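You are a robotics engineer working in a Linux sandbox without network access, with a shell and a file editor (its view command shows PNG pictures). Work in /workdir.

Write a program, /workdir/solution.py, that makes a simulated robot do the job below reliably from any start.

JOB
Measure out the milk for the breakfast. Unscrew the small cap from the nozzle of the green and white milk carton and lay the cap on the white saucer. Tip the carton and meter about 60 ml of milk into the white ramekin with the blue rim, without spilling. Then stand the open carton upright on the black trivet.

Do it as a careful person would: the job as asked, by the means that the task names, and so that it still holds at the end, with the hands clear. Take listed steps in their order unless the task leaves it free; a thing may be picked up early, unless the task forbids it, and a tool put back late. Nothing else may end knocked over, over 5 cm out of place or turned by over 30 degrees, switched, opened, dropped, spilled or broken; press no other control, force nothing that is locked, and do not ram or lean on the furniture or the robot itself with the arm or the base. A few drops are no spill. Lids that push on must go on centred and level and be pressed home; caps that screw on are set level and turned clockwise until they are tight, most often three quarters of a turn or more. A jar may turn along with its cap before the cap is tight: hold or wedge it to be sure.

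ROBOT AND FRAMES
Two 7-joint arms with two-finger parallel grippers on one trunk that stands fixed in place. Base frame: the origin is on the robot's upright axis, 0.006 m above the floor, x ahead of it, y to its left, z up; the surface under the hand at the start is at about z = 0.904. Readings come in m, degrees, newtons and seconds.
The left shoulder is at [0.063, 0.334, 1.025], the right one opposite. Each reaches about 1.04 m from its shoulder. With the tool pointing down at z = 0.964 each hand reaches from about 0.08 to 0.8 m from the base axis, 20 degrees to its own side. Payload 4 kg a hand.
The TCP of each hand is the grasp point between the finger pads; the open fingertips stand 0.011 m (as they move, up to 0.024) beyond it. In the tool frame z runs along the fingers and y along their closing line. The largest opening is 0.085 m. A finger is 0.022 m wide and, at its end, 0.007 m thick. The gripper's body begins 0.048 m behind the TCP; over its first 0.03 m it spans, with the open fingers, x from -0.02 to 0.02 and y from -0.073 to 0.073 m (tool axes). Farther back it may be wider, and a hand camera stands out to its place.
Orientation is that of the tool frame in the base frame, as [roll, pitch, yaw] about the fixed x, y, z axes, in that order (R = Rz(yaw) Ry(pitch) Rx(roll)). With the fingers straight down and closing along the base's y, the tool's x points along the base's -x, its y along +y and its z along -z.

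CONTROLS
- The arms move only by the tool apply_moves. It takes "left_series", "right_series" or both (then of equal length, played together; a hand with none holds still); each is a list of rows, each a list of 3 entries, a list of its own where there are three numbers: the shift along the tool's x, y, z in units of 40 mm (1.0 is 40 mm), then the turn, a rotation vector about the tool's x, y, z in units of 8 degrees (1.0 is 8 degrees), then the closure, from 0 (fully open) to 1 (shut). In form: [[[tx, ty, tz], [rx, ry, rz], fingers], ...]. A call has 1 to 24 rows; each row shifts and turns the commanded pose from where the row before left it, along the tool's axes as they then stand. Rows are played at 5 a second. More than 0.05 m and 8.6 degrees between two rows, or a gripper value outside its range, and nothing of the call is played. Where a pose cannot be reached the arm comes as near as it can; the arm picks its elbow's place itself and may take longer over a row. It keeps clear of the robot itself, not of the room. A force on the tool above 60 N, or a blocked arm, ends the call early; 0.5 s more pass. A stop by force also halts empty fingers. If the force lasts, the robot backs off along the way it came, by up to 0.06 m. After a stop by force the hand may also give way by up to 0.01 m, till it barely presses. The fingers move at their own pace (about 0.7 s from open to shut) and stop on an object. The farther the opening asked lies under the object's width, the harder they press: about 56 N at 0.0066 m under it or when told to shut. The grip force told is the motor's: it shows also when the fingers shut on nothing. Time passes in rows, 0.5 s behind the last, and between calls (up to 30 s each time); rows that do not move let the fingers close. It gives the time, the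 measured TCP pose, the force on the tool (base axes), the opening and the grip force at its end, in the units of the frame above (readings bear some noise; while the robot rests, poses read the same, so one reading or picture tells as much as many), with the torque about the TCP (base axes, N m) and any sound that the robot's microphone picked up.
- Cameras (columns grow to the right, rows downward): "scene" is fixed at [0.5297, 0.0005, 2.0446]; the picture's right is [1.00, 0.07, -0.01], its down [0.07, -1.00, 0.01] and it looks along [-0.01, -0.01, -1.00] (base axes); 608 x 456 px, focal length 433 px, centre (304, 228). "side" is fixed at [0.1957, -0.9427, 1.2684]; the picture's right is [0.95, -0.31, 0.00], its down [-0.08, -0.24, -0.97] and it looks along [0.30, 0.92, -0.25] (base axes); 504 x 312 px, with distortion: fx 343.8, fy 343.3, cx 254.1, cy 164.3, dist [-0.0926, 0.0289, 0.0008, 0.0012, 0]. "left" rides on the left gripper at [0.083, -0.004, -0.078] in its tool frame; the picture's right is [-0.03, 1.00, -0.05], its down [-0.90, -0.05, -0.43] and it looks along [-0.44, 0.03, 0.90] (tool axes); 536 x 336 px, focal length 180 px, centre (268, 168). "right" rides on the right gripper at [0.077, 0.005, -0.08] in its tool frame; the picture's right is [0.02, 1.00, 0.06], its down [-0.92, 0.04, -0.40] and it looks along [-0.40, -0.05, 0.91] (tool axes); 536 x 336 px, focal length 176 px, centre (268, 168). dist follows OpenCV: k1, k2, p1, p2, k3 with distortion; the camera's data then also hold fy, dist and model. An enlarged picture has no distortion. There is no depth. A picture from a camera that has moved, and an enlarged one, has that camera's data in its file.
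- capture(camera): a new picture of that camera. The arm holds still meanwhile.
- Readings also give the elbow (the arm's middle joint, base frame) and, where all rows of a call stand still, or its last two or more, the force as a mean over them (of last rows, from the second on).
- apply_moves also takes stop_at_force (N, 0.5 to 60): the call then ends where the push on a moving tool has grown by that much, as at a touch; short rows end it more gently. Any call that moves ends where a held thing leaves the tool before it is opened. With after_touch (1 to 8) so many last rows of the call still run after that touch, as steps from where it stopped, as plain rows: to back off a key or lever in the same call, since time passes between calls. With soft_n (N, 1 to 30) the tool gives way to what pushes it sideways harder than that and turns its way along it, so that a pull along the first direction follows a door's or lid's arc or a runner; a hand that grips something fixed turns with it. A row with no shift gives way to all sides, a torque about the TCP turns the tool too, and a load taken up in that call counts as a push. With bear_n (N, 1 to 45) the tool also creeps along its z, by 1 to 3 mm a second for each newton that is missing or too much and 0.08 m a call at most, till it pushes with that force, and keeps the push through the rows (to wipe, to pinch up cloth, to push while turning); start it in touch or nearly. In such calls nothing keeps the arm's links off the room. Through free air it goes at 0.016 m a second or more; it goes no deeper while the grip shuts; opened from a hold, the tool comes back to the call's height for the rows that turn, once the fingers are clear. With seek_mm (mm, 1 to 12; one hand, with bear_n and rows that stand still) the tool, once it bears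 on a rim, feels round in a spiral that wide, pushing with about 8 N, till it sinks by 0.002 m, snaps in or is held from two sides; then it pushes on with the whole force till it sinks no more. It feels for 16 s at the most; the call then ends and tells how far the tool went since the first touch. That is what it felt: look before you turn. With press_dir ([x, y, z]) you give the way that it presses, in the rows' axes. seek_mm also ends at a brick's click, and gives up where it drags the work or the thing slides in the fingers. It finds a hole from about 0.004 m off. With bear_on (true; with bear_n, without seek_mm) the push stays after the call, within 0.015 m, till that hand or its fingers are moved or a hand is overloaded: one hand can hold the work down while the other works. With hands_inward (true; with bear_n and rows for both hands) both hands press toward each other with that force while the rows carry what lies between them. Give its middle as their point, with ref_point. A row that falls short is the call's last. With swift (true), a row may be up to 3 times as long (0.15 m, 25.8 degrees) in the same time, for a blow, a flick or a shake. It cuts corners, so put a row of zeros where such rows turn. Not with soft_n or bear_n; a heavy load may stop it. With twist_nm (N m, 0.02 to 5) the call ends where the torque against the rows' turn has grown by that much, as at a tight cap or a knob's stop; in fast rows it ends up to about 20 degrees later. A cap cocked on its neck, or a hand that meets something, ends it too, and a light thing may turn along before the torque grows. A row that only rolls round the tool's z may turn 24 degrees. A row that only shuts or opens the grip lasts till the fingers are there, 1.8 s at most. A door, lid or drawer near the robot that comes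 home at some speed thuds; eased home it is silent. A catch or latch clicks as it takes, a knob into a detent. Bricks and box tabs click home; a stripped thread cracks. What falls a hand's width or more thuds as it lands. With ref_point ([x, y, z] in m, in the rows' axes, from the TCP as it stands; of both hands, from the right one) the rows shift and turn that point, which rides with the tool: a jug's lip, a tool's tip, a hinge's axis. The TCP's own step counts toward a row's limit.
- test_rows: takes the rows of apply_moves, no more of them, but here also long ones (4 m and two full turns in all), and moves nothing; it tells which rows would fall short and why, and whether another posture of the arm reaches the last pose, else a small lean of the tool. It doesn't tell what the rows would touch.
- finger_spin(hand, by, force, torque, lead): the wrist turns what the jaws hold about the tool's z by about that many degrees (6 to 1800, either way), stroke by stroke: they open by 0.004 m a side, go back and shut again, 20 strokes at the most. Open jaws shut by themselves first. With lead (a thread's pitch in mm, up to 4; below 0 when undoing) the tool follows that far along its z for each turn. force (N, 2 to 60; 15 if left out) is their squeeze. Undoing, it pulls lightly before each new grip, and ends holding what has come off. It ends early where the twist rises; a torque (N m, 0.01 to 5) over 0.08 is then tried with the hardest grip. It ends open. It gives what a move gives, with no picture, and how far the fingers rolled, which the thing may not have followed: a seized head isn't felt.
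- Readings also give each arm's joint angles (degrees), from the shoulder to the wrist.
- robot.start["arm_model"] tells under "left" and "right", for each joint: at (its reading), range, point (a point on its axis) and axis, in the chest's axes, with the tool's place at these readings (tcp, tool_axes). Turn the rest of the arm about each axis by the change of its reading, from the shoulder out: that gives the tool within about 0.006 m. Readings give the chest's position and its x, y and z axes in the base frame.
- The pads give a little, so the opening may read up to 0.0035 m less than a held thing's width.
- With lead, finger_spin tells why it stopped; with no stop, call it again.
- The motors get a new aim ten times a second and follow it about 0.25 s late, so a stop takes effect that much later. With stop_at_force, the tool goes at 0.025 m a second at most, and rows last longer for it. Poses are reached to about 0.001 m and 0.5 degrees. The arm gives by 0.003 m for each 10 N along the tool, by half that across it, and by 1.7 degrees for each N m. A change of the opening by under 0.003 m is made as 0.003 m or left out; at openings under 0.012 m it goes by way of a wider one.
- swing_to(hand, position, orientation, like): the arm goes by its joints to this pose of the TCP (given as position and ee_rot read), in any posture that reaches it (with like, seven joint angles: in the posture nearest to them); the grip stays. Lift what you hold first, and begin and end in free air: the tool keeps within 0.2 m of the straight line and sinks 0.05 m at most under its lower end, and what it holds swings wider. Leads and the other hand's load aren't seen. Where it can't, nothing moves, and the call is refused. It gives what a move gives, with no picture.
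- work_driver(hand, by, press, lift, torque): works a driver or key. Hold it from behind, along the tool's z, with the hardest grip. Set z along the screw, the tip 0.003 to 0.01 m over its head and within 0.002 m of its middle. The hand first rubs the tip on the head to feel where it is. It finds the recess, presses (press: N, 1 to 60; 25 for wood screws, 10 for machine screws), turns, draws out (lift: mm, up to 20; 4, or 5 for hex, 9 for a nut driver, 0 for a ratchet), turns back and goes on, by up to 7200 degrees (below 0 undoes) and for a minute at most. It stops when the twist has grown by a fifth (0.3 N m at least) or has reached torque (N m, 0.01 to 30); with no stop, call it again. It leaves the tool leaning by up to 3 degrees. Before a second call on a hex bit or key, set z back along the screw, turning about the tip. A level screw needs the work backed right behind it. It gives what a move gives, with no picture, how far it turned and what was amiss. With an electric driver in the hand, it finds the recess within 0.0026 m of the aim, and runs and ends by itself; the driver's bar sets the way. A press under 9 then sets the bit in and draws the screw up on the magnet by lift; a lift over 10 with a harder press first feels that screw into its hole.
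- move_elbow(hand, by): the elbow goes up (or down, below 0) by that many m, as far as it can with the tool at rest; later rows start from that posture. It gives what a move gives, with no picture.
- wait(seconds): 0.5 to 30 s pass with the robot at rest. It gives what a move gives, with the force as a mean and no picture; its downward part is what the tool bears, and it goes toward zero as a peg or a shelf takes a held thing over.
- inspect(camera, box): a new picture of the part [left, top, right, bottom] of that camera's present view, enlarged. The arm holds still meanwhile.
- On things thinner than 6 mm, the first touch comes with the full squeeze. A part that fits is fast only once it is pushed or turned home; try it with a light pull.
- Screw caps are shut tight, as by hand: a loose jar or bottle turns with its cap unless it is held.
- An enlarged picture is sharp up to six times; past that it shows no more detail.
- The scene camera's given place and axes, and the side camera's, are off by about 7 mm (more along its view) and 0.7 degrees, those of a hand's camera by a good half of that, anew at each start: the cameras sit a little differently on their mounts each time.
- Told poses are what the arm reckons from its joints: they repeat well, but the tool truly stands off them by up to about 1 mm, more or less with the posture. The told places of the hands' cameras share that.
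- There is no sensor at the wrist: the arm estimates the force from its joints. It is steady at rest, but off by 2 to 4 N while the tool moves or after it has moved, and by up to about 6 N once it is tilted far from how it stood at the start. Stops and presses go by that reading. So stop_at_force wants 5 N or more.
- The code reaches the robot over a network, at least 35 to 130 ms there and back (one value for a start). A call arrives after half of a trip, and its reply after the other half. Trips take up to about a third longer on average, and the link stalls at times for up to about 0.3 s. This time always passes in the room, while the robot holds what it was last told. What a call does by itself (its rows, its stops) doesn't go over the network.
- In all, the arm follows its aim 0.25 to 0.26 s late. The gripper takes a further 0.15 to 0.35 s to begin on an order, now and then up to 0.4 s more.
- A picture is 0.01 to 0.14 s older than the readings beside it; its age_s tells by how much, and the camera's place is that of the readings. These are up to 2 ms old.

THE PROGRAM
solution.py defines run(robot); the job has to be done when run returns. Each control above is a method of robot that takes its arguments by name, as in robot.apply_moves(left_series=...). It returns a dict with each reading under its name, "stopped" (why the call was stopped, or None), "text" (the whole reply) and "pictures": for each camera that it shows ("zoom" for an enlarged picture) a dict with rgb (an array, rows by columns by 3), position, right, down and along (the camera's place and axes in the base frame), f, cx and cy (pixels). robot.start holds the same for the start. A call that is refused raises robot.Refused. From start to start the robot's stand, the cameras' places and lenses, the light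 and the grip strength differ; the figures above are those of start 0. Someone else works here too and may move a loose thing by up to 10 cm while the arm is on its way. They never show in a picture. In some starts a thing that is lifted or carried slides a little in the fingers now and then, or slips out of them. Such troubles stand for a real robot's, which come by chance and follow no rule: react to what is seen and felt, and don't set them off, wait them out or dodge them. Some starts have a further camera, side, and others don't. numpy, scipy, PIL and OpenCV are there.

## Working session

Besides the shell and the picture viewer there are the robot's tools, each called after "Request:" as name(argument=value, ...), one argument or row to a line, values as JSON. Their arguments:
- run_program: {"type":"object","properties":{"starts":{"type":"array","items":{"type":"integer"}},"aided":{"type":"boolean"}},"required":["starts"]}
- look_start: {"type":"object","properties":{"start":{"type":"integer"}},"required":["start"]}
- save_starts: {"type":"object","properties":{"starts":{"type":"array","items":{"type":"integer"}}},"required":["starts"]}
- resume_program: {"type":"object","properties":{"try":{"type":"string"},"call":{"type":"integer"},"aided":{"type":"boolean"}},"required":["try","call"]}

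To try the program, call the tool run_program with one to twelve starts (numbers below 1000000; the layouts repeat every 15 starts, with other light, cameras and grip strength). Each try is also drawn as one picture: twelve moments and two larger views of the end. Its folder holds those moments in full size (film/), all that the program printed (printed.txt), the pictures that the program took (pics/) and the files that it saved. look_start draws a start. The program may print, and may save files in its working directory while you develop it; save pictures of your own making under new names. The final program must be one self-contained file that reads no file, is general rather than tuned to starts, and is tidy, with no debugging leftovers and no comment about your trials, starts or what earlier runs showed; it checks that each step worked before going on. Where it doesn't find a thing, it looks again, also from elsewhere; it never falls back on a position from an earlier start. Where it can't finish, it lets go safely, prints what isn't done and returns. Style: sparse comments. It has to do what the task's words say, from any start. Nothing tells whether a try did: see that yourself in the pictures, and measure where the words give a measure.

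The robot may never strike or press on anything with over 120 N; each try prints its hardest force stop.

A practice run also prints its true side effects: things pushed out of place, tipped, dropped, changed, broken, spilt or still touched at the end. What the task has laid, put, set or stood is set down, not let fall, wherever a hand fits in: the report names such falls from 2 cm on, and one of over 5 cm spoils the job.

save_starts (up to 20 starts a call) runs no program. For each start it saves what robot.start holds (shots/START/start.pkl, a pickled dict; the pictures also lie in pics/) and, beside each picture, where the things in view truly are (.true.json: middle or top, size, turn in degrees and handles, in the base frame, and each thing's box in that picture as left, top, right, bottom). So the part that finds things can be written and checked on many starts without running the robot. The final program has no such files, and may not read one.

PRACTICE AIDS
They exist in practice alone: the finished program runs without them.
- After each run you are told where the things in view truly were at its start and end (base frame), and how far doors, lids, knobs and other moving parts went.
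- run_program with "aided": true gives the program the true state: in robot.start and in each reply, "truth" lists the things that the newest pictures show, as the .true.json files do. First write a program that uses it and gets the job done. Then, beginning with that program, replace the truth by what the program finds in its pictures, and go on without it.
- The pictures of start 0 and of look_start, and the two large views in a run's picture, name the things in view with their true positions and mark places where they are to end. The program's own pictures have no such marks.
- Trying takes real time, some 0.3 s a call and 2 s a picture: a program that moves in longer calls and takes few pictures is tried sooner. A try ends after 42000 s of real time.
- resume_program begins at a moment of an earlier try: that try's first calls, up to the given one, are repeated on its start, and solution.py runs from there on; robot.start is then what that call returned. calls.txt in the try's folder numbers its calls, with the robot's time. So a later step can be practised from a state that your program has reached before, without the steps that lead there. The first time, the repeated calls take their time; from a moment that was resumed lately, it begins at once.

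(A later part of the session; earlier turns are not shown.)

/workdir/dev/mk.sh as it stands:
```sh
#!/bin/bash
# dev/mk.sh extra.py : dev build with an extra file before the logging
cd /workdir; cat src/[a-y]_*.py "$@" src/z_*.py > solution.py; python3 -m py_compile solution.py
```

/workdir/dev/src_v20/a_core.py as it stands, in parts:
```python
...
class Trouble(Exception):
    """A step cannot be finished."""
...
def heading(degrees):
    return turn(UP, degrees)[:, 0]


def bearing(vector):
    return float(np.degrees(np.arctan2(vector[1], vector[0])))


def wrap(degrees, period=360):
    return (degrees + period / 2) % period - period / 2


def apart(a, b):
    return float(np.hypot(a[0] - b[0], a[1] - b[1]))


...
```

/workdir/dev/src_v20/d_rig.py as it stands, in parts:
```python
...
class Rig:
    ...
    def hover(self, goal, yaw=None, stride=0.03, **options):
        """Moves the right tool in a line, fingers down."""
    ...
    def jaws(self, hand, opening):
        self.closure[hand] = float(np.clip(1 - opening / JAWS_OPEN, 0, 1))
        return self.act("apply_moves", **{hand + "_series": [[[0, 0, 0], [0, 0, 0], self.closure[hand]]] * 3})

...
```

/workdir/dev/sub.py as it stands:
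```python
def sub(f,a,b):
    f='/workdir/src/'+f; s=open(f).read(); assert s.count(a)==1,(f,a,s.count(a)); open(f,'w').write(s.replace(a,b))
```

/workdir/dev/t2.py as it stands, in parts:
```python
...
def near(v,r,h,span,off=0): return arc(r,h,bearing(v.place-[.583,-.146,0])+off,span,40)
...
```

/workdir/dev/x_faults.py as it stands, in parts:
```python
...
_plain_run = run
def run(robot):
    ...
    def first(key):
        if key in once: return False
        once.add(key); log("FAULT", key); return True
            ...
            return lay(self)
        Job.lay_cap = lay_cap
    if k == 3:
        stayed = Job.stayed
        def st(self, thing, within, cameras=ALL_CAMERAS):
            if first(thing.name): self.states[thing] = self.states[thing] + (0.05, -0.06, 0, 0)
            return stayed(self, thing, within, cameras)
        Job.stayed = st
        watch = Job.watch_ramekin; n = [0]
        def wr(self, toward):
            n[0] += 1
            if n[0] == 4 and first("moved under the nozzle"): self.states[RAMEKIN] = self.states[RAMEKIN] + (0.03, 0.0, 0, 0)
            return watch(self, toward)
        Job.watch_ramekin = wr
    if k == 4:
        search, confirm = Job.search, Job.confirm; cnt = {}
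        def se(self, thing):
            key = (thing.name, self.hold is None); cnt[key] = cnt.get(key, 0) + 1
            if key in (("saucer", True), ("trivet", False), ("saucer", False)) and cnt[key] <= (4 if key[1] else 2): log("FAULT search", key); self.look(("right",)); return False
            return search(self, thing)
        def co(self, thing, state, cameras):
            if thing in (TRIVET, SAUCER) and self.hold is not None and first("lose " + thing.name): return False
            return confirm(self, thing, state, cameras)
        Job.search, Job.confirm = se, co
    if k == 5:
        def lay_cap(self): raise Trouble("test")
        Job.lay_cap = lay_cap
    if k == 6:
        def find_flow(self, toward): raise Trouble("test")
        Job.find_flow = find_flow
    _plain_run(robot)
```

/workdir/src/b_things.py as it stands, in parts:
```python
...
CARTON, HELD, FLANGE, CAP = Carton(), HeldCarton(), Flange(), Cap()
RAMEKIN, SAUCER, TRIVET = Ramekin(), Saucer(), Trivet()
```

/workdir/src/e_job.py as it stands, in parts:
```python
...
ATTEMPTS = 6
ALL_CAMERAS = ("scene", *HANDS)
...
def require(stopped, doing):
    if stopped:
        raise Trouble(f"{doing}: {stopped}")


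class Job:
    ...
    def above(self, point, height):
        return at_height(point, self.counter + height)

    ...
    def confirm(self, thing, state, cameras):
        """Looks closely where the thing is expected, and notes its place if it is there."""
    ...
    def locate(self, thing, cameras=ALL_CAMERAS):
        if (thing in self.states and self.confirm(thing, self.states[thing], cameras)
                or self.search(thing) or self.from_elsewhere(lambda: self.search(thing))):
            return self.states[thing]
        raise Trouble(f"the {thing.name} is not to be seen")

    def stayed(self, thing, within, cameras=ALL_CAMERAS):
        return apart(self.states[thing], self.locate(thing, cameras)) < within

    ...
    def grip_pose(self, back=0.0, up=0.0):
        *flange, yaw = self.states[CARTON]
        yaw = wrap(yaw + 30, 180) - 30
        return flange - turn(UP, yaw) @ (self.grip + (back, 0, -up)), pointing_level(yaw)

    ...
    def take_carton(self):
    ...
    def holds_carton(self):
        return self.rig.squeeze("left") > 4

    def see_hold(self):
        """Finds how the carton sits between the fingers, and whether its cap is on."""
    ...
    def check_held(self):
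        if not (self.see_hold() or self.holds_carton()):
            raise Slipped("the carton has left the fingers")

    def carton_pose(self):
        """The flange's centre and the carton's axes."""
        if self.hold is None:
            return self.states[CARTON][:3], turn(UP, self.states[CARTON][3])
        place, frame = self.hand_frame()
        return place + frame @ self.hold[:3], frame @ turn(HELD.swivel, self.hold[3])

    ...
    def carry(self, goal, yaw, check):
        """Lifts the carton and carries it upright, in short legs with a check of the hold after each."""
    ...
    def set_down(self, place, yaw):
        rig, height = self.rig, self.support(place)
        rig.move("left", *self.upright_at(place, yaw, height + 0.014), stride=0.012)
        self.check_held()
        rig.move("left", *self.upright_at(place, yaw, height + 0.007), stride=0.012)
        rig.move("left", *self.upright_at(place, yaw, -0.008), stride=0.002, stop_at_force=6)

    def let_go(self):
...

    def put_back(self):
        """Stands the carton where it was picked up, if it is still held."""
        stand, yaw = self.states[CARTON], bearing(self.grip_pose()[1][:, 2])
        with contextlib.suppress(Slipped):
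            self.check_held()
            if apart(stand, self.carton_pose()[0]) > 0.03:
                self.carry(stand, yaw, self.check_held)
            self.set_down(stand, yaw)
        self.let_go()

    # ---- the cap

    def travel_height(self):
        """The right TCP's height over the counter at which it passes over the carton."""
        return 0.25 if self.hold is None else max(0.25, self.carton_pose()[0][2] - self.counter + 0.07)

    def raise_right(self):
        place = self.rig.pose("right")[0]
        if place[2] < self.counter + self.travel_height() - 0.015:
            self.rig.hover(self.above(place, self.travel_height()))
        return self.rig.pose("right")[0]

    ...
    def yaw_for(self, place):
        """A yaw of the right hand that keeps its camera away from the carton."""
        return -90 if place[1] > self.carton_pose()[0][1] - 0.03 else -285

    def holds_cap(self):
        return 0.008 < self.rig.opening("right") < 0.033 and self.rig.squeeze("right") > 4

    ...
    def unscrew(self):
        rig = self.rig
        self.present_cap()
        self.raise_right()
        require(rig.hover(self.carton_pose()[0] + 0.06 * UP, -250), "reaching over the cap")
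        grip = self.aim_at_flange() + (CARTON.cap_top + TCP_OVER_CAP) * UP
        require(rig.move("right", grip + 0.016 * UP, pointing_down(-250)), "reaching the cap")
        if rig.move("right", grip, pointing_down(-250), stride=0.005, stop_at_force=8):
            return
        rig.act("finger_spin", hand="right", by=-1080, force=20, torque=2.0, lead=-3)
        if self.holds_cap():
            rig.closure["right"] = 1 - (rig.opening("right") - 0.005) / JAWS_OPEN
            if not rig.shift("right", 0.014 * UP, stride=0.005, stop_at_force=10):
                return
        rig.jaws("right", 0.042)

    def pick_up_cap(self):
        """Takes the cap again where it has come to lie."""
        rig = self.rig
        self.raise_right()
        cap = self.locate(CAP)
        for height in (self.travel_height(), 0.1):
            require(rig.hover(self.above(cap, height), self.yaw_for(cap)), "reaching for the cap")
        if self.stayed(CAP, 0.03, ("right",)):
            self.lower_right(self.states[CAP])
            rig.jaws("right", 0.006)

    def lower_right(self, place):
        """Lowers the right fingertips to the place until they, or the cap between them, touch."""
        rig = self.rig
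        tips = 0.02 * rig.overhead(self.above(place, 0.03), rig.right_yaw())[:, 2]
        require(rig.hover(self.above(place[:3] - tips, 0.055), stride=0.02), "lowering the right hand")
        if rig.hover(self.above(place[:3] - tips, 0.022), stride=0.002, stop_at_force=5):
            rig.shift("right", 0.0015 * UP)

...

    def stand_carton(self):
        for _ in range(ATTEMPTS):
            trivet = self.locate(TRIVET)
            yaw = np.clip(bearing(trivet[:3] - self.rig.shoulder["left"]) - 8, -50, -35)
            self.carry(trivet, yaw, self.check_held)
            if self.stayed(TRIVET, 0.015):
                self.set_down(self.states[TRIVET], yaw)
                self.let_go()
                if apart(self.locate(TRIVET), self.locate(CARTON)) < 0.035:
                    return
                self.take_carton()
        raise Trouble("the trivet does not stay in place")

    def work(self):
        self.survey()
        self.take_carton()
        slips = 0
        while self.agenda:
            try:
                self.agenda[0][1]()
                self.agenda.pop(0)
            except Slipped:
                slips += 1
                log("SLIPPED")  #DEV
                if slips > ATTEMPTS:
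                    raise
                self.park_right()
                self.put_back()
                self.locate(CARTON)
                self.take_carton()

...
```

```bash
cd /workdir && python3 - <<'E'
import sys,re; sys.path.insert(0,'dev')
from sub import sub
def block(a,b): 
    s=open('src/e_job.py').read(); return s[s.index(a):s.index(b)]
sub('e_job.py',block('    def put_back(self):','    # ---- the cap'),'''    def put_back(self):
        """Stands the carton where it was picked up, or as near to that as the hand gets."""
        stand, yaw = self.states[CARTON], bearing(self.grip_pose()[1][:, 2])
        with contextlib.suppress(Trouble):
            self.check_held()
            if apart(stand, self.carton_pose()[0]) > 0.03:
                self.carry(stand, yaw, self.check_held)
        if self.holds_carton():
            self.set_down(self.carton_pose()[0], yaw)
        self.let_go()

''')
sub('e_job.py','''height + 0.014), stride=0.012)
        self.check_held()
''','''height + 0.014), stride=0.012)
        self.see_hold()
''')
sub('e_job.py',block('    def stand_carton(self):','    def work(self):'),'''    def stand_carton(self):
        (aside, axes), hidden = self.carton_pose(), []
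        for _ in range(ATTEMPTS):
            trivet = self.locate(TRIVET)
            yaw = np.clip(bearing(trivet[:3] - self.rig.shoulder["left"]) - 8, -50, -35)
            self.carry(trivet, yaw, self.check_held)
            if self.confirm(TRIVET, trivet, ALL_CAMERAS) or any(apart(trivet, place) < 0.01 for place in hidden):
                self.set_down(self.states[TRIVET], yaw)
                self.let_go()
                if apart(self.locate(TRIVET), self.locate(CARTON)) < 0.035:
                    return
                self.take_carton()
            else:  # moved, or only hidden by the carton: clear the view
                hidden.append(trivet)
                self.carry(aside, bearing(axes[:, 0]), self.check_held)
        raise Trouble("the trivet does not stay in place")

''')
sub('e_job.py','''torque=2.0, lead=-3)
        if self.holds_cap():''','''torque=2.0, lead=-3)
        if not self.holds_cap():  # it may lie loose on the nozzle
            rig.jaws("right", 0.02)
        if self.holds_cap():''')
sub('e_job.py',block('    def pick_up_cap(self):','    def lower_right(self, place):'),'''    def pick_up_cap(self):
        """Takes the cap again where it has come to lie, closing along the saucer's rim if that is near."""
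        rig, saucer = self.rig, self.states[SAUCER]
        self.raise_right()
        cap = self.locate(CAP)
        yaw, outward = self.yaw_for(cap), bearing(cap - saucer)
        if apart(cap, saucer) < saucer[3] + 0.035:
            yaw += np.clip(wrap(outward - yaw, 180), -50, 50)
        for height in (self.travel_height(), 0.1):
            require(rig.hover(self.above(cap, height), yaw), "reaching for the cap")
        if self.stayed(CAP, 0.03, ("right",)):
            self.lower_right(self.states[CAP][:3] + 0.003 * heading(outward))
            rig.jaws("right", 0.006)

''')
s=open('dev/x_faults.py').read()
s=s.replace('''        watch = Job.watch_ramekin; n''','''        carry = Job.carry
        def ca(self, goal, yaw, check):
            if apart(goal, self.states[TRIVET]) < 0.001 and first("trivet"): goal += (0.05, -0.06, 0, 0)
            return carry(self, goal, yaw, check)
        Job.carry = ca
        watch = Job.watch_ramekin; n''')
s=s.replace('''    if k == 5:
        def lay_cap(self): raise Trouble("test")
        Job.lay_cap = lay_cap
    if k == 6:''','''    if k in (2, 8):
        Job.pour = lambda self: None
        globals().pop("weigh")
    if k == 5:''')
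open('dev/x_faults.py','w').write(s)
E
dev/mk.sh dev/x_faults.py; python3 - <<'E'
from PIL import Image
import glob,os
o=Image.new('RGB',(1072,336))
for k,s in enumerate((43,44)):
    f=sorted(glob.glob(f'/workdir/runs/018_start{s}/pics/*.png'),key=lambda f:int(os.path.basename(f).split('_')[0]))[-1]; o.paste(Image.open(f),(536*k,0))
o.resize((1608,504)).save('/workdir/dev/o.png')
E
```

```text
(no output)
```

View /workdir/dev/o.png

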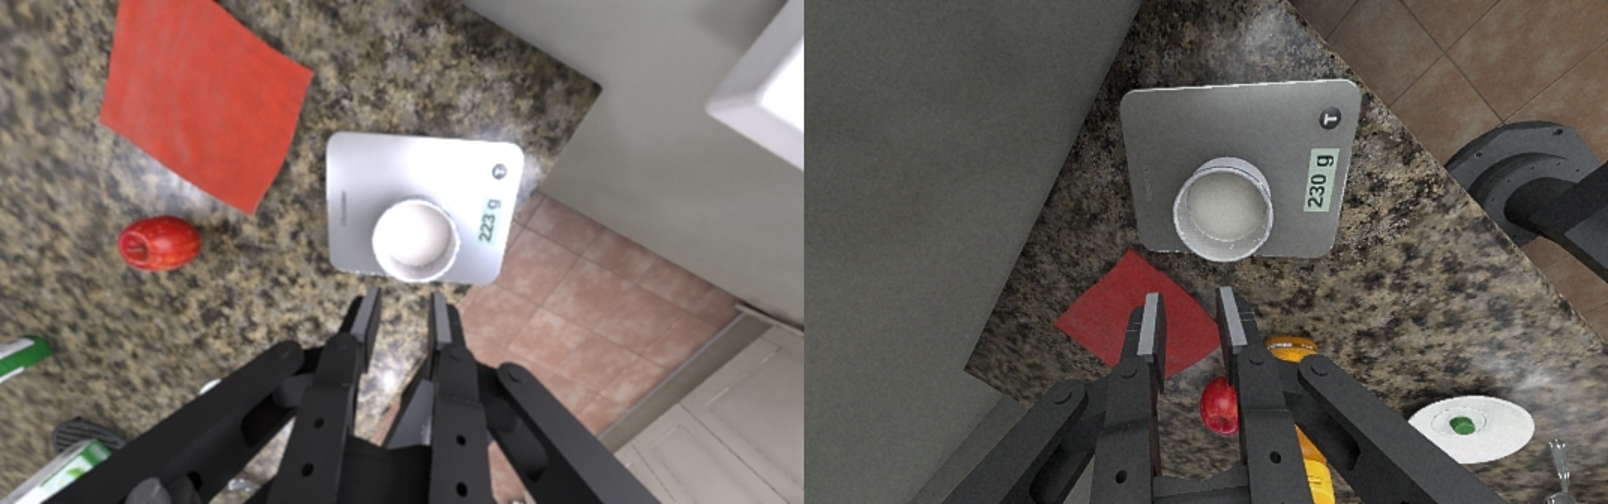

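```bash
cd /workdir && python3 - <<'E'
s=open('dev/x_faults.py').read()
s=s.replace('''    _plain_run(robot)
''','''    if k is None: Job.work = Job.survey
    _plain_run(robot)
''')
open('dev/x_faults.py','w').write(s)
E
dev/mk.sh dev/x_faults.py; grep -n -A8 "^def run" runs/014_start28/solution.py | tail -22 | cut -c1-200
```

```text
1073-    job = Job(robot)
1074-    try:
1075-        job.work()
1076-    except (Trouble, robot.Refused) as trouble:
1077-        print("TROUBLE", trouble)
1078-        job.look(ALL_CAMERAS)  #DEV
1079-
--
1104:def run(robot):
1105-    job = Job(robot); rig = job.rig
1106-    rig.move("left", np.array([0.35, 0.6, 1.3]))
1107-    rig.swing("right", [(0.35, -0.62, 1.22)], pointing_down(-250), [-20, 18, -10, 60, 5, 105, -60])
1108-    weigh(job)
1109-
1110-
1111-import time as _time, pickle as _pickle, sys as _sys
1112-np.set_printoptions(suppress=True, precision=4, linewidth=220)
--
1159:def run(robot):
1160-    try: _run(_Spy(robot))
1161-    finally:
1162-        _pickle.dump(_D["views"], open("views.pkl", "wb")); print("real %.0f s, %d pictures" % (_time.time() - _D["t0"], len(_D["views"])))
```

Request:
run_program(
  starts=[17,18,20,21,23,36,43,44],
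  aided=true,
)

```text
start 17: the program ran to its end; ended at 169 s after 115 calls; force stops 0; side effects: none; picture: runs/027_start17/film.png
truly, at the start (base frame, m): shelf stable milk carton middle [0.528, -0.227, 1.004], turned -5.0 degrees; blue-rimmed ramekin middle [0.658, 0.186, 0.941], turned 10.0 degrees; trivet middle [0.469, -0.401, 0.919], turned 5.0 degrees; lid middle [0.528, -0.227, 1.096], turned -5.0 degrees; sifter lid middle [0.342, 0.127, 0.96], turned 29.0 degrees; quarter-cup measure middle [0.51, 0.022, 0.922], turned 140.0 degrees; breakfast bowl middle [0.381, -0.041, 0.944], turned -5.0 degrees; small plastic cup middle [0.566, 0.067, 0.928], turned -17.0 degrees; spoon middle [0.385, -0.174, 0.918], turned 23.0 degrees; half-cup measure middle [0.515, 0.145, 0.926], turned -148.0 degrees; cinnamon shaker middle [0.342, 0.127, 0.933], turned 29.0 degrees; eggshell middle [0.498, 0.236, 0.923], turned -35.0 degrees; eggshell middle [0.533, 0.296, 0.931], turned -6.0 degrees; glass measuring jug middle [0.355, 0.363, 0.957], turned 61.0 degrees; saucer middle [0.736, -0.158, 0.92], turned 0.0 degrees
truly, at the end (base frame, m): shelf stable milk carton middle [0.468, -0.401, 1.022], turned -50.0 degrees; blue-rimmed ramekin middle [0.658, 0.186, 0.941], turned 10.0 degrees; trivet middle [0.469, -0.401, 0.919], turned 5.0 degrees; spoon middle [0.385, -0.174, 0.918], turned 23.0 degrees; breakfast bowl middle [0.381, -0.041, 0.944], turned -5.0 degrees; kitchen scale middle [0.341, -0.87, 0.919], turned -78.0 degrees; quarter-cup measure middle [0.51, 0.022, 0.922], turned 140.0 degrees; apple middle [0.624, -0.649, 0.941], turned 42.0 degrees; kitchen scale tare button middle [0.268, -0.941, 0.929], slid to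 -0.0 (shut 0.0, open 0.002); lid middle [0.735, -0.157, 0.922], turned 64.0 degrees; saucer middle [0.736, -0.157, 0.92], turned 0.0 degrees
truly, parts that move: kitchen scale tare button slides from 0 (shut) to 2 (open) mm: -0 at the start, -0 to -0 on the way, -0 at the end
Done, with about 0 ml of milk in the ramekin.
real 280 s, 61 pictures

start 18: the program ran to its end; ended at 285 s after 239 calls; force stops 0; side effects: none; picture: runs/027_start18/film.png
truly, at the start (base frame, m): shelf stable milk carton middle [0.535, -0.157, 1.009], turned 0.0 degrees; blue-rimmed ramekin middle [0.621, 0.264, 0.946], turned 7.0 degrees; trivet middle [0.732, -0.022, 0.925], turned 8.0 degrees; lid middle [0.535, -0.157, 1.101], turned 0.0 degrees; sifter lid middle [0.33, 0.146, 0.965], turned -45.0 degrees; breakfast bowl middle [0.375, 0.018, 0.949], turned 0.0 degrees; cinnamon shaker middle [0.33, 0.146, 0.938], turned -45.0 degrees; spoon middle [0.419, -0.094, 0.923], turned 18.0 degrees; quarter-cup measure middle [0.498, 0.09, 0.926], turned 144.0 degrees; half-cup measure middle [0.494, 0.214, 0.931], turned -144.0 degrees; saucer middle [0.481, -0.311, 0.925], turned 14.0 degrees; small plastic cup middle [0.573, 0.155, 0.933], turned 38.0 degrees; eggshell middle [0.468, 0.316, 0.928], turned 2.0 degrees; dish soap pump middle [0.527, 0.434, 1.073], slid to -0.0 (shut 0.0, open 0.013); eggshell middle [0.499, 0.366, 0.937], turned -2.0 degrees; glass measuring jug middle [0.356, 0.452, 0.962], turned -15.0 degrees
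truly, at the end (base frame, m): shelf stable milk carton middle [0.729, -0.023, 1.028], turned -36.0 degrees; blue-rimmed ramekin middle [0.621, 0.264, 0.946], turned 7.0 degrees; trivet middle [0.732, -0.022, 0.925], turned 8.0 degrees; small plastic cup middle [0.573, 0.155, 0.933], turned 38.0 degrees; quarter-cup measure middle [0.498, 0.09, 0.926], turned 144.0 degrees; half-cup measure middle [0.494, 0.214, 0.931], turned -144.0 degrees; spoon middle [0.419, -0.094, 0.923], turned 18.0 degrees; breakfast bowl middle [0.375, 0.018, 0.949], turned 0.0 degrees; kitchen scale middle [0.413, -0.797, 0.924], turned -75.0 degrees; sifter lid middle [0.33, 0.146, 0.965], turned -45.0 degrees; eggshell middle [0.468, 0.316, 0.928], turned 2.0 degrees; cinnamon shaker middle [0.33, 0.146, 0.938], turned -45.0 degrees; dish soap pump middle [0.527, 0.434, 1.073], slid to -0.0 (shut 0.0, open 0.013); eggshell middle [0.499, 0.366, 0.937], turned -2.0 degrees
truly, parts that move: dish soap pump slides from 0 (shut) to 13 (open) mm: -0 at the start, -0 to -0 on the way, -0 at the end
Done, with about 58 ml of milk in the ramekin.
real 1244 s, 147 pictures

start 20: the program ran to its end; ended at 148 s after 112 calls; force stops 0; side effects: none; picture: runs/027_start20/film.png
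truly, at the start (base frame, m): shelf stable milk carton middle [0.569, -0.214, 1.002], turned -1.0 degrees; blue-rimmed ramekin middle [0.667, 0.188, 0.94], turned 29.0 degrees; trivet middle [0.753, -0.11, 0.917], turned -12.0 degrees; lid middle [0.569, -0.214, 1.094], turned -1.0 degrees; breakfast bowl middle [0.412, -0.036, 0.942], turned -1.0 degrees; sifter lid middle [0.373, 0.218, 0.958], turned 35.0 degrees; cinnamon shaker middle [0.373, 0.218, 0.932], turned 35.0 degrees; quarter-cup measure middle [0.537, 0.034, 0.92], turned 143.0 degrees; spoon middle [0.41, -0.205, 0.917], turned 44.0 degrees; half-cup measure middle [0.536, 0.157, 0.925], turned -145.0 degrees; eggshell middle [0.468, 0.258, 0.921], turned 18.0 degrees; small plastic cup middle [0.607, 0.078, 0.927], turned -13.0 degrees; glass measuring jug middle [0.379, 0.362, 0.956], turned 44.0 degrees; eggshell middle [0.545, 0.309, 0.931], turned -3.0 degrees; saucer middle [0.493, -0.407, 0.918], turned -3.0 degrees
truly, at the end (base frame, m): shelf stable milk carton middle [0.567, -0.215, 1.002], turned -2.0 degrees; blue-rimmed ramekin middle [0.667, 0.188, 0.94], turned 29.0 degrees; trivet middle [0.753, -0.11, 0.917], turned -12.0 degrees; spoon middle [0.41, -0.205, 0.917], turned 44.0 degrees; breakfast bowl middle [0.412, -0.036, 0.942], turned -1.0 degrees; lid middle [0.494, -0.407, 0.92], turned -36.0 degrees; saucer middle [0.493, -0.407, 0.918], turned -3.0 degrees; cane syrup bottle flip lid middle [0.583, -0.594, 1.072], turned to -0.0 degrees (shut 0.0, open 150.0); quarter-cup measure middle [0.537, 0.034, 0.92], turned 143.0 degrees; cane syrup bottle middle [0.582, -0.594, 0.988], turned 130.0 degrees; small plastic cup middle [0.607, 0.078, 0.927], turned -13.0 degrees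; kitchen scale middle [0.421, -0.885, 0.917], turned -59.0 degrees
truly, parts that move: dish soap pump slides from 0 (shut) to 13 (open) mm: -0 at the start, -0 to -0 on the way, -0 at the end; cane syrup bottle flip lid turns from 0 (shut) to 150 (open) degrees: -0 at the start, -0 to -0 on the way, -0 at the end
Stopped: test. Not done: the milk measured into the ramekin; the carton stood on the trivet.
real 230 s, 59 pictures

start 21: the program ran to its end; ended at 253 s after 190 calls; force stops 0; side effects: none; picture: runs/027_start21/film.png
truly, at the start (base frame, m): shelf stable milk carton middle [0.536, -0.166, 1.002], turned 5.0 degrees; blue-rimmed ramekin middle [0.586, 0.25, 0.94], turned 42.0 degrees; trivet middle [0.716, -0.057, 0.917], turned 23.0 degrees; lid middle [0.536, -0.166, 1.094], turned 5.0 degrees; sifter lid middle [0.33, 0.226, 0.958], turned -18.0 degrees; breakfast bowl middle [0.36, -0.006, 0.942], turned 5.0 degrees; spoon middle [0.388, -0.136, 0.917], turned 23.0 degrees; cinnamon shaker middle [0.33, 0.226, 0.932], turned -18.0 degrees; quarter-cup measure middle [0.477, 0.077, 0.92], turned 149.0 degrees; half-cup measure middle [0.462, 0.199, 0.925], turned -139.0 degrees; small plastic cup middle [0.542, 0.149, 0.927], turned -37.0 degrees; eggshell middle [0.37, 0.308, 0.922], turned -38.0 degrees; saucer middle [0.481, -0.327, 0.918], turned 10.0 degrees; glass measuring jug middle [0.284, 0.401, 0.956], turned -16.0 degrees; eggshell middle [0.503, 0.354, 0.93], turned 3.0 degrees; dish soap pump middle [0.658, -0.414, 1.067], slid to -0.0 (shut 0.0, open 0.013)
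truly, at the end (base frame, m): shelf stable milk carton middle [0.716, -0.055, 1.02], turned -39.0 degrees; blue-rimmed ramekin middle [0.586, 0.25, 0.94], turned 42.0 degrees; trivet middle [0.716, -0.057, 0.917], turned 23.0 degrees; quarter-cup measure middle [0.477, 0.077, 0.92], turned 149.0 degrees; small plastic cup middle [0.542, 0.149, 0.927], turned -37.0 degrees; half-cup measure middle [0.462, 0.199, 0.925], turned -139.0 degrees; breakfast bowl middle [0.36, -0.006, 0.942], turned 5.0 degrees; spoon middle [0.388, -0.136, 0.917], turned 23.0 degrees; cane syrup bottle flip lid middle [0.887, -0.242, 1.071], turned to -0.0 degrees (shut 0.0, open 150.0); cane syrup bottle middle [0.887, -0.242, 0.988], turned -179.0 degrees; kitchen scale middle [0.449, -0.842, 0.917], turned -65.0 degrees; sifter lid middle [0.33, 0.226, 0.958], turned -18.0 degrees; eggshell middle [0.503, 0.354, 0.93], turned 3.0 degrees; dish soap pump middle [0.658, -0.414, 1.067], slid to -0.0 (shut 0.0, open 0.013); cinnamon shaker middle [0.33, 0.226, 0.932], turned -18.0 degrees; lid middle [0.48, -0.328, 0.92], turned -30.0 degrees
truly, parts that move: dish soap pump slides from 0 (shut) to 13 (open) mm: -0 at the start, -0 to -0 on the way, -0 at the end; cane syrup bottle flip lid turns from 0 (shut) to 150 (open) degrees: -0 at the start, -0 to -0 on the way, -0 at the end
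Done, with about 58 ml of milk in the ramekin.
real 1324 s, 97 pictures

start 23: the program ran to its end; ended at 174 s after 114 calls; force stops 0; side effects: none; picture: runs/027_start23/film.png
truly, at the start (base frame, m): shelf stable milk carton middle [0.551, -0.199, 1.005], turned 1.0 degrees; blue-rimmed ramekin middle [0.649, 0.179, 0.942], turned 10.0 degrees; trivet middle [0.492, -0.362, 0.92], turned -17.0 degrees; sifter lid middle [0.375, 0.128, 0.961], turned -17.0 degrees; cinnamon shaker middle [0.375, 0.128, 0.934], turned -17.0 degrees; breakfast bowl middle [0.387, -0.028, 0.945], turned 1.0 degrees; quarter-cup measure middle [0.509, 0.047, 0.923], turned 145.0 degrees; lid middle [0.551, -0.199, 1.097], turned 1.0 degrees; half-cup measure middle [0.502, 0.171, 0.927], turned -142.0 degrees; small plastic cup middle [0.568, 0.088, 0.929], turned -17.0 degrees; eggshell middle [0.446, 0.271, 0.924], turned 24.0 degrees; spoon middle [0.426, -0.139, 0.919], turned 22.0 degrees; eggshell middle [0.49, 0.331, 0.932], turned -29.0 degrees; glass measuring jug middle [0.389, 0.393, 0.958], turned -36.0 degrees; canister lid middle [0.562, 0.423, 1.046], turned -41.0 degrees
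truly, at the end (base frame, m): shelf stable milk carton middle [0.494, -0.362, 1.023], turned -50.0 degrees; blue-rimmed ramekin middle [0.649, 0.179, 0.942], turned 10.0 degrees; trivet middle [0.492, -0.362, 0.92], turned -17.0 degrees; spoon middle [0.426, -0.139, 0.919], turned 22.0 degrees; breakfast bowl middle [0.387, -0.028, 0.945], turned 1.0 degrees; quarter-cup measure middle [0.509, 0.047, 0.923], turned 145.0 degrees; kitchen scale middle [0.417, -0.866, 0.92], turned -111.0 degrees; lid middle [0.735, -0.102, 0.923], turned 161.0 degrees; saucer middle [0.735, -0.102, 0.921], turned 17.0 degrees; bag of trail mix middle [0.808, -0.371, 1.006], turned 19.0 degrees
truly, parts that move: cane syrup bottle flip lid turns from 0 (shut) to 150 (open) degrees: -0 at the start, -0 to -0 on the way, -0 at the end; kitchen scale tare button slides from 0 (shut) to 2 (open) mm: -0 at the start, -0 to -0 on the way, -0 at the end
Done, with about 0 ml of milk in the ramekin.
real 279 s, 61 pictures

start 36: the program ran to its end; ended at 222 s after 184 calls; force stops 0; side effects: milk broken; picture: runs/027_start36/film.png
truly, at the start (base frame, m): shelf stable milk carton middle [0.535, -0.166, 1.002], turned 5.0 degrees; blue-rimmed ramekin middle [0.586, 0.25, 0.94], turned 42.0 degrees; trivet middle [0.716, -0.057, 0.917], turned 23.0 degrees; lid middle [0.535, -0.166, 1.094], turned 5.0 degrees; sifter lid middle [0.33, 0.226, 0.958], turned -18.0 degrees; cinnamon shaker middle [0.33, 0.226, 0.932], turned -18.0 degrees; breakfast bowl middle [0.36, -0.007, 0.942], turned 5.0 degrees; half-cup measure middle [0.462, 0.199, 0.925], turned -139.0 degrees; quarter-cup measure middle [0.477, 0.076, 0.92], turned 149.0 degrees;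 small plastic cup middle [0.542, 0.149, 0.927], turned -37.0 degrees; eggshell middle [0.37, 0.308, 0.922], turned -38.0 degrees; spoon middle [0.388, -0.136, 0.917], turned 23.0 degrees; glass measuring jug middle [0.284, 0.401, 0.956], turned -16.0 degrees; saucer middle [0.481, -0.327, 0.918], turned 10.0 degrees; eggshell middle [0.503, 0.353, 0.93], turned 3.0 degrees; dish soap pump middle [0.658, -0.414, 1.067], slid to -0.0 (shut 0.0, open 0.013)
truly, at the end (base frame, m): shelf stable milk carton middle [0.716, -0.058, 1.02], turned -40.0 degrees; blue-rimmed ramekin middle [0.586, 0.25, 0.94], turned 42.0 degrees; trivet middle [0.716, -0.057, 0.917], turned 23.0 degrees; quarter-cup measure middle [0.477, 0.076, 0.92], turned 149.0 degrees; small plastic cup middle [0.542, 0.149, 0.927], turned -37.0 degrees; half-cup measure middle [0.462, 0.199, 0.925], turned -139.0 degrees; breakfast bowl middle [0.36, -0.007, 0.942], turned 5.0 degrees; spoon middle [0.388, -0.136, 0.917], turned 23.0 degrees; cane syrup bottle flip lid middle [0.887, -0.242, 1.071], turned to -0.0 degrees (shut 0.0, open 150.0); cane syrup bottle middle [0.887, -0.243, 0.988], turned -179.0 degrees; kitchen scale middle [0.448, -0.842, 0.917], turned -65.0 degrees; sifter lid middle [0.33, 0.226, 0.958], turned -18.0 degrees; dish soap pump middle [0.658, -0.414, 1.067], slid to -0.0 (shut 0.0, open 0.013); eggshell middle [0.503, 0.353, 0.93], turned 3.0 degrees; cinnamon shaker middle [0.33, 0.226, 0.932], turned -18.0 degrees; lid middle [0.481, -0.328, 0.92], turned -30.0 degrees
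truly, parts that move: dish soap pump slides from 0 (shut) to 13 (open) mm: -0 at the start, -0 to -0 on the way, -0 at the end; cane syrup bottle flip lid turns from 0 (shut) to 150 (open) degrees: -0 at the start, -0 to -0 on the way, -0 at the end
Done, with about 62 ml of milk in the ramekin.
real 1242 s, 95 pictures

start 43: the program crashed; ended at 66 s after 46 calls; force stops 0; side effects: none; picture: runs/027_start43/film.png
truly, at the start (base frame, m): shelf stable milk carton middle [0.553, -0.284, 1.011], turned -6.0 degrees; blue-rimmed ramekin middle [0.698, 0.108, 0.948], turned 30.0 degrees; trivet middle [0.776, -0.18, 0.926], turned 11.0 degrees; sifter lid middle [0.378, 0.112, 0.967], turned 13.0 degrees; lid middle [0.553, -0.284, 1.103], turned -6.0 degrees; cinnamon shaker middle [0.378, 0.112, 0.94], turned 13.0 degrees; breakfast bowl middle [0.411, -0.094, 0.95], turned -6.0 degrees; glass measuring jug middle [0.41, 0.238, 0.964], turned 24.0 degrees; spoon middle [0.416, -0.253, 0.925], turned 29.0 degrees; half-cup measure middle [0.551, 0.088, 0.933], turned -150.0 degrees; quarter-cup measure middle [0.542, -0.035, 0.928], turned 138.0 degrees; eggshell middle [0.538, 0.18, 0.93], turned 15.0 degrees; small plastic cup middle [0.646, -0.017, 0.935], turned 34.0 degrees; eggshell middle [0.572, 0.239, 0.938], turned -8.0 degrees; saucer middle [0.496, -0.448, 0.927], turned -8.0 degrees
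truly, at the end (base frame, m): shelf stable milk carton middle [0.553, -0.284, 1.011], turned -6.0 degrees; blue-rimmed ramekin middle [0.797, 0.101, 0.948], turned 32.0 degrees; trivet middle [0.776, -0.18, 0.926], turned 11.0 degrees; small plastic cup middle [0.646, -0.017, 0.935], turned 34.0 degrees; microwave door middle [0.604, 0.754, 1.068], turned to 0.0 degrees (shut 0.0, open 100.0); half-cup measure middle [0.551, 0.088, 0.933], turned -150.0 degrees; quarter-cup measure middle [0.542, -0.035, 0.928], turned 138.0 degrees; eggshell middle [0.538, 0.18, 0.93], turned 15.0 degrees; eggshell middle [0.572, 0.239, 0.938], turned -8.0 degrees; canister lid middle [0.691, 0.439, 1.051], turned 29.0 degrees; lid middle [0.553, -0.284, 1.103], turned -6.0 degrees; oats canister middle [0.691, 0.439, 0.976], turned 29.0 degrees; sifter lid middle [0.378, 0.112, 0.967], turned 13.0 degrees; glass measuring jug middle [0.41, 0.238, 0.964], turned 24.0 degrees; microwave time dial middle [0.845, 0.702, 1.074], turned to 0.0 degrees (shut 0.0, open 330.0); cinnamon shaker middle [0.378, 0.112, 0.94], turned 13.0 degrees
truly, parts that move: microwave door turns from 0 (shut) to 100 (open) degrees: 0 at the start, 0 to 0 on the way, 0 at the end; microwave time dial turns from 0 (shut) to 330 (open) degrees: 0 at the start, 0 to 0 on the way, 0 at the end; dish soap pump slides from 0 (shut) to 13 (open) mm: -0 at the start, -0 to -0 on the way, -0 at the end
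Done, with about 0 ml of milk in the ramekin.
real 70 s, 31 pictures
Traceback (most recent call last):
  File "solution.py", line 1387, in run
    try: _run(_Spy(robot))
         ~~~~^^^^^^^^^^^^^
  File "solution.py", line 1335, in run
    _plain_run(robot)
    ~~~~~~~~~~^^^^^^^
  File "solution.py", line 1273, in run
    afterwards(job)  #DEV
    ~~~~~~~~~~^^^^^
  File "solution.py", line 1395, in afterwards
    weigh(job)
    ~~~~~^^^^^
  File "solution.py", line 1411, in weigh
    s = T["kitchen scale"]; sc = np.array(s["centre"]); log("scale", s)
        ~^^^^^^^^^^^^^^^^^
KeyError: 'kitchen scale'

start 44: the program crashed; ended at 62 s after 47 calls; force stops 0; side effects: ramekin was pushed out of place; ramekin is still touched; picture: runs/027_start44/film.png
truly, at the start (base frame, m): shelf stable milk carton middle [0.545, -0.292, 0.997], turned -6.0 degrees; blue-rimmed ramekin middle [0.679, 0.061, 0.934], turned 22.0 degrees; trivet middle [0.76, -0.227, 0.912], turned 8.0 degrees; lid middle [0.545, -0.292, 1.089], turned -6.0 degrees; sifter lid middle [0.372, 0.032, 0.953], turned -8.0 degrees; cinnamon shaker middle [0.372, 0.032, 0.926], turned -8.0 degrees; breakfast bowl middle [0.405, -0.101, 0.936], turned -6.0 degrees; spoon middle [0.432, -0.27, 0.911], turned 57.0 degrees; saucer middle [0.44, -0.466, 0.913], turned -19.0 degrees; quarter-cup measure middle [0.535, -0.042, 0.914], turned 138.0 degrees; half-cup measure middle [0.545, 0.081, 0.919], turned -150.0 degrees; small plastic cup middle [0.589, -0.003, 0.921], turned 0.0 degrees; eggshell middle [0.503, 0.189, 0.916], turned 15.0 degrees; glass measuring jug middle [0.463, 0.291, 0.95], turned 3.0 degrees; eggshell middle [0.567, 0.231, 0.923], turned -8.0 degrees
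truly, at the end (base frame, m): shelf stable milk carton middle [0.545, -0.292, 0.997], turned -6.0 degrees; blue-rimmed ramekin middle [0.683, 0.063, 1.16], turned 18.0 degrees; trivet middle [0.76, -0.227, 0.912], turned 8.0 degrees; microwave door middle [0.601, 0.746, 1.054], turned to 0.0 degrees (shut 0.0, open 100.0); small plastic cup middle [0.589, -0.003, 0.921], turned 0.0 degrees; half-cup measure middle [0.545, 0.081, 0.919], turned -150.0 degrees; quarter-cup measure middle [0.535, -0.042, 0.914], turned 138.0 degrees; eggshell middle [0.567, 0.231, 0.923], turned -8.0 degrees; lid middle [0.545, -0.292, 1.089], turned -6.0 degrees; eggshell middle [0.503, 0.189, 0.916], turned 15.0 degrees; canister lid middle [0.691, 0.403, 1.037], turned -49.0 degrees; sifter lid middle [0.372, 0.032, 0.953], turned -8.0 degrees; breakfast bowl middle [0.405, -0.101, 0.936], turned -6.0 degrees; microwave time dial middle [0.841, 0.694, 1.06], turned to 0.0 degrees (shut 0.0, open 330.0); cinnamon shaker middle [0.372, 0.032, 0.926], turned -8.0 degrees; glass measuring jug middle [0.463, 0.291, 0.95], turned 3.0 degrees
truly, parts that move: cane syrup bottle flip lid turns from 0 (shut) to 150 (open) degrees: -0 at the start, -0 to -0 on the way, -0 at the end; microwave door turns from 0 (shut) to 100 (open) degrees: 0 at the start, 0 to 0 on the way, 0 at the end; microwave time dial turns from 0 (shut) to 330 (open) degrees: 0 at the start, 0 to 0 on the way, 0 at the end
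Done, with about 0 ml of milk in the ramekin.
real 70 s, 32 pictures
Traceback (most recent call last):
  File "solution.py", line 1387, in run
    try: _run(_Spy(robot))
         ~~~~^^^^^^^^^^^^^
  File "solution.py", line 1335, in run
    _plain_run(robot)
    ~~~~~~~~~~^^^^^^^
  File "solution.py", line 1273, in run
    afterwards(job)  #DEV
    ~~~~~~~~~~^^^^^
  File "solution.py", line 1395, in afterwards
    weigh(job)
    ~~~~~^^^^^
  File "solution.py", line 1411, in weigh
    s = T["kitchen scale"]; sc = np.array(s["centre"]); log("scale", s)
        ~^^^^^^^^^^^^^^^^^
KeyError: 'kitchen scale'
```

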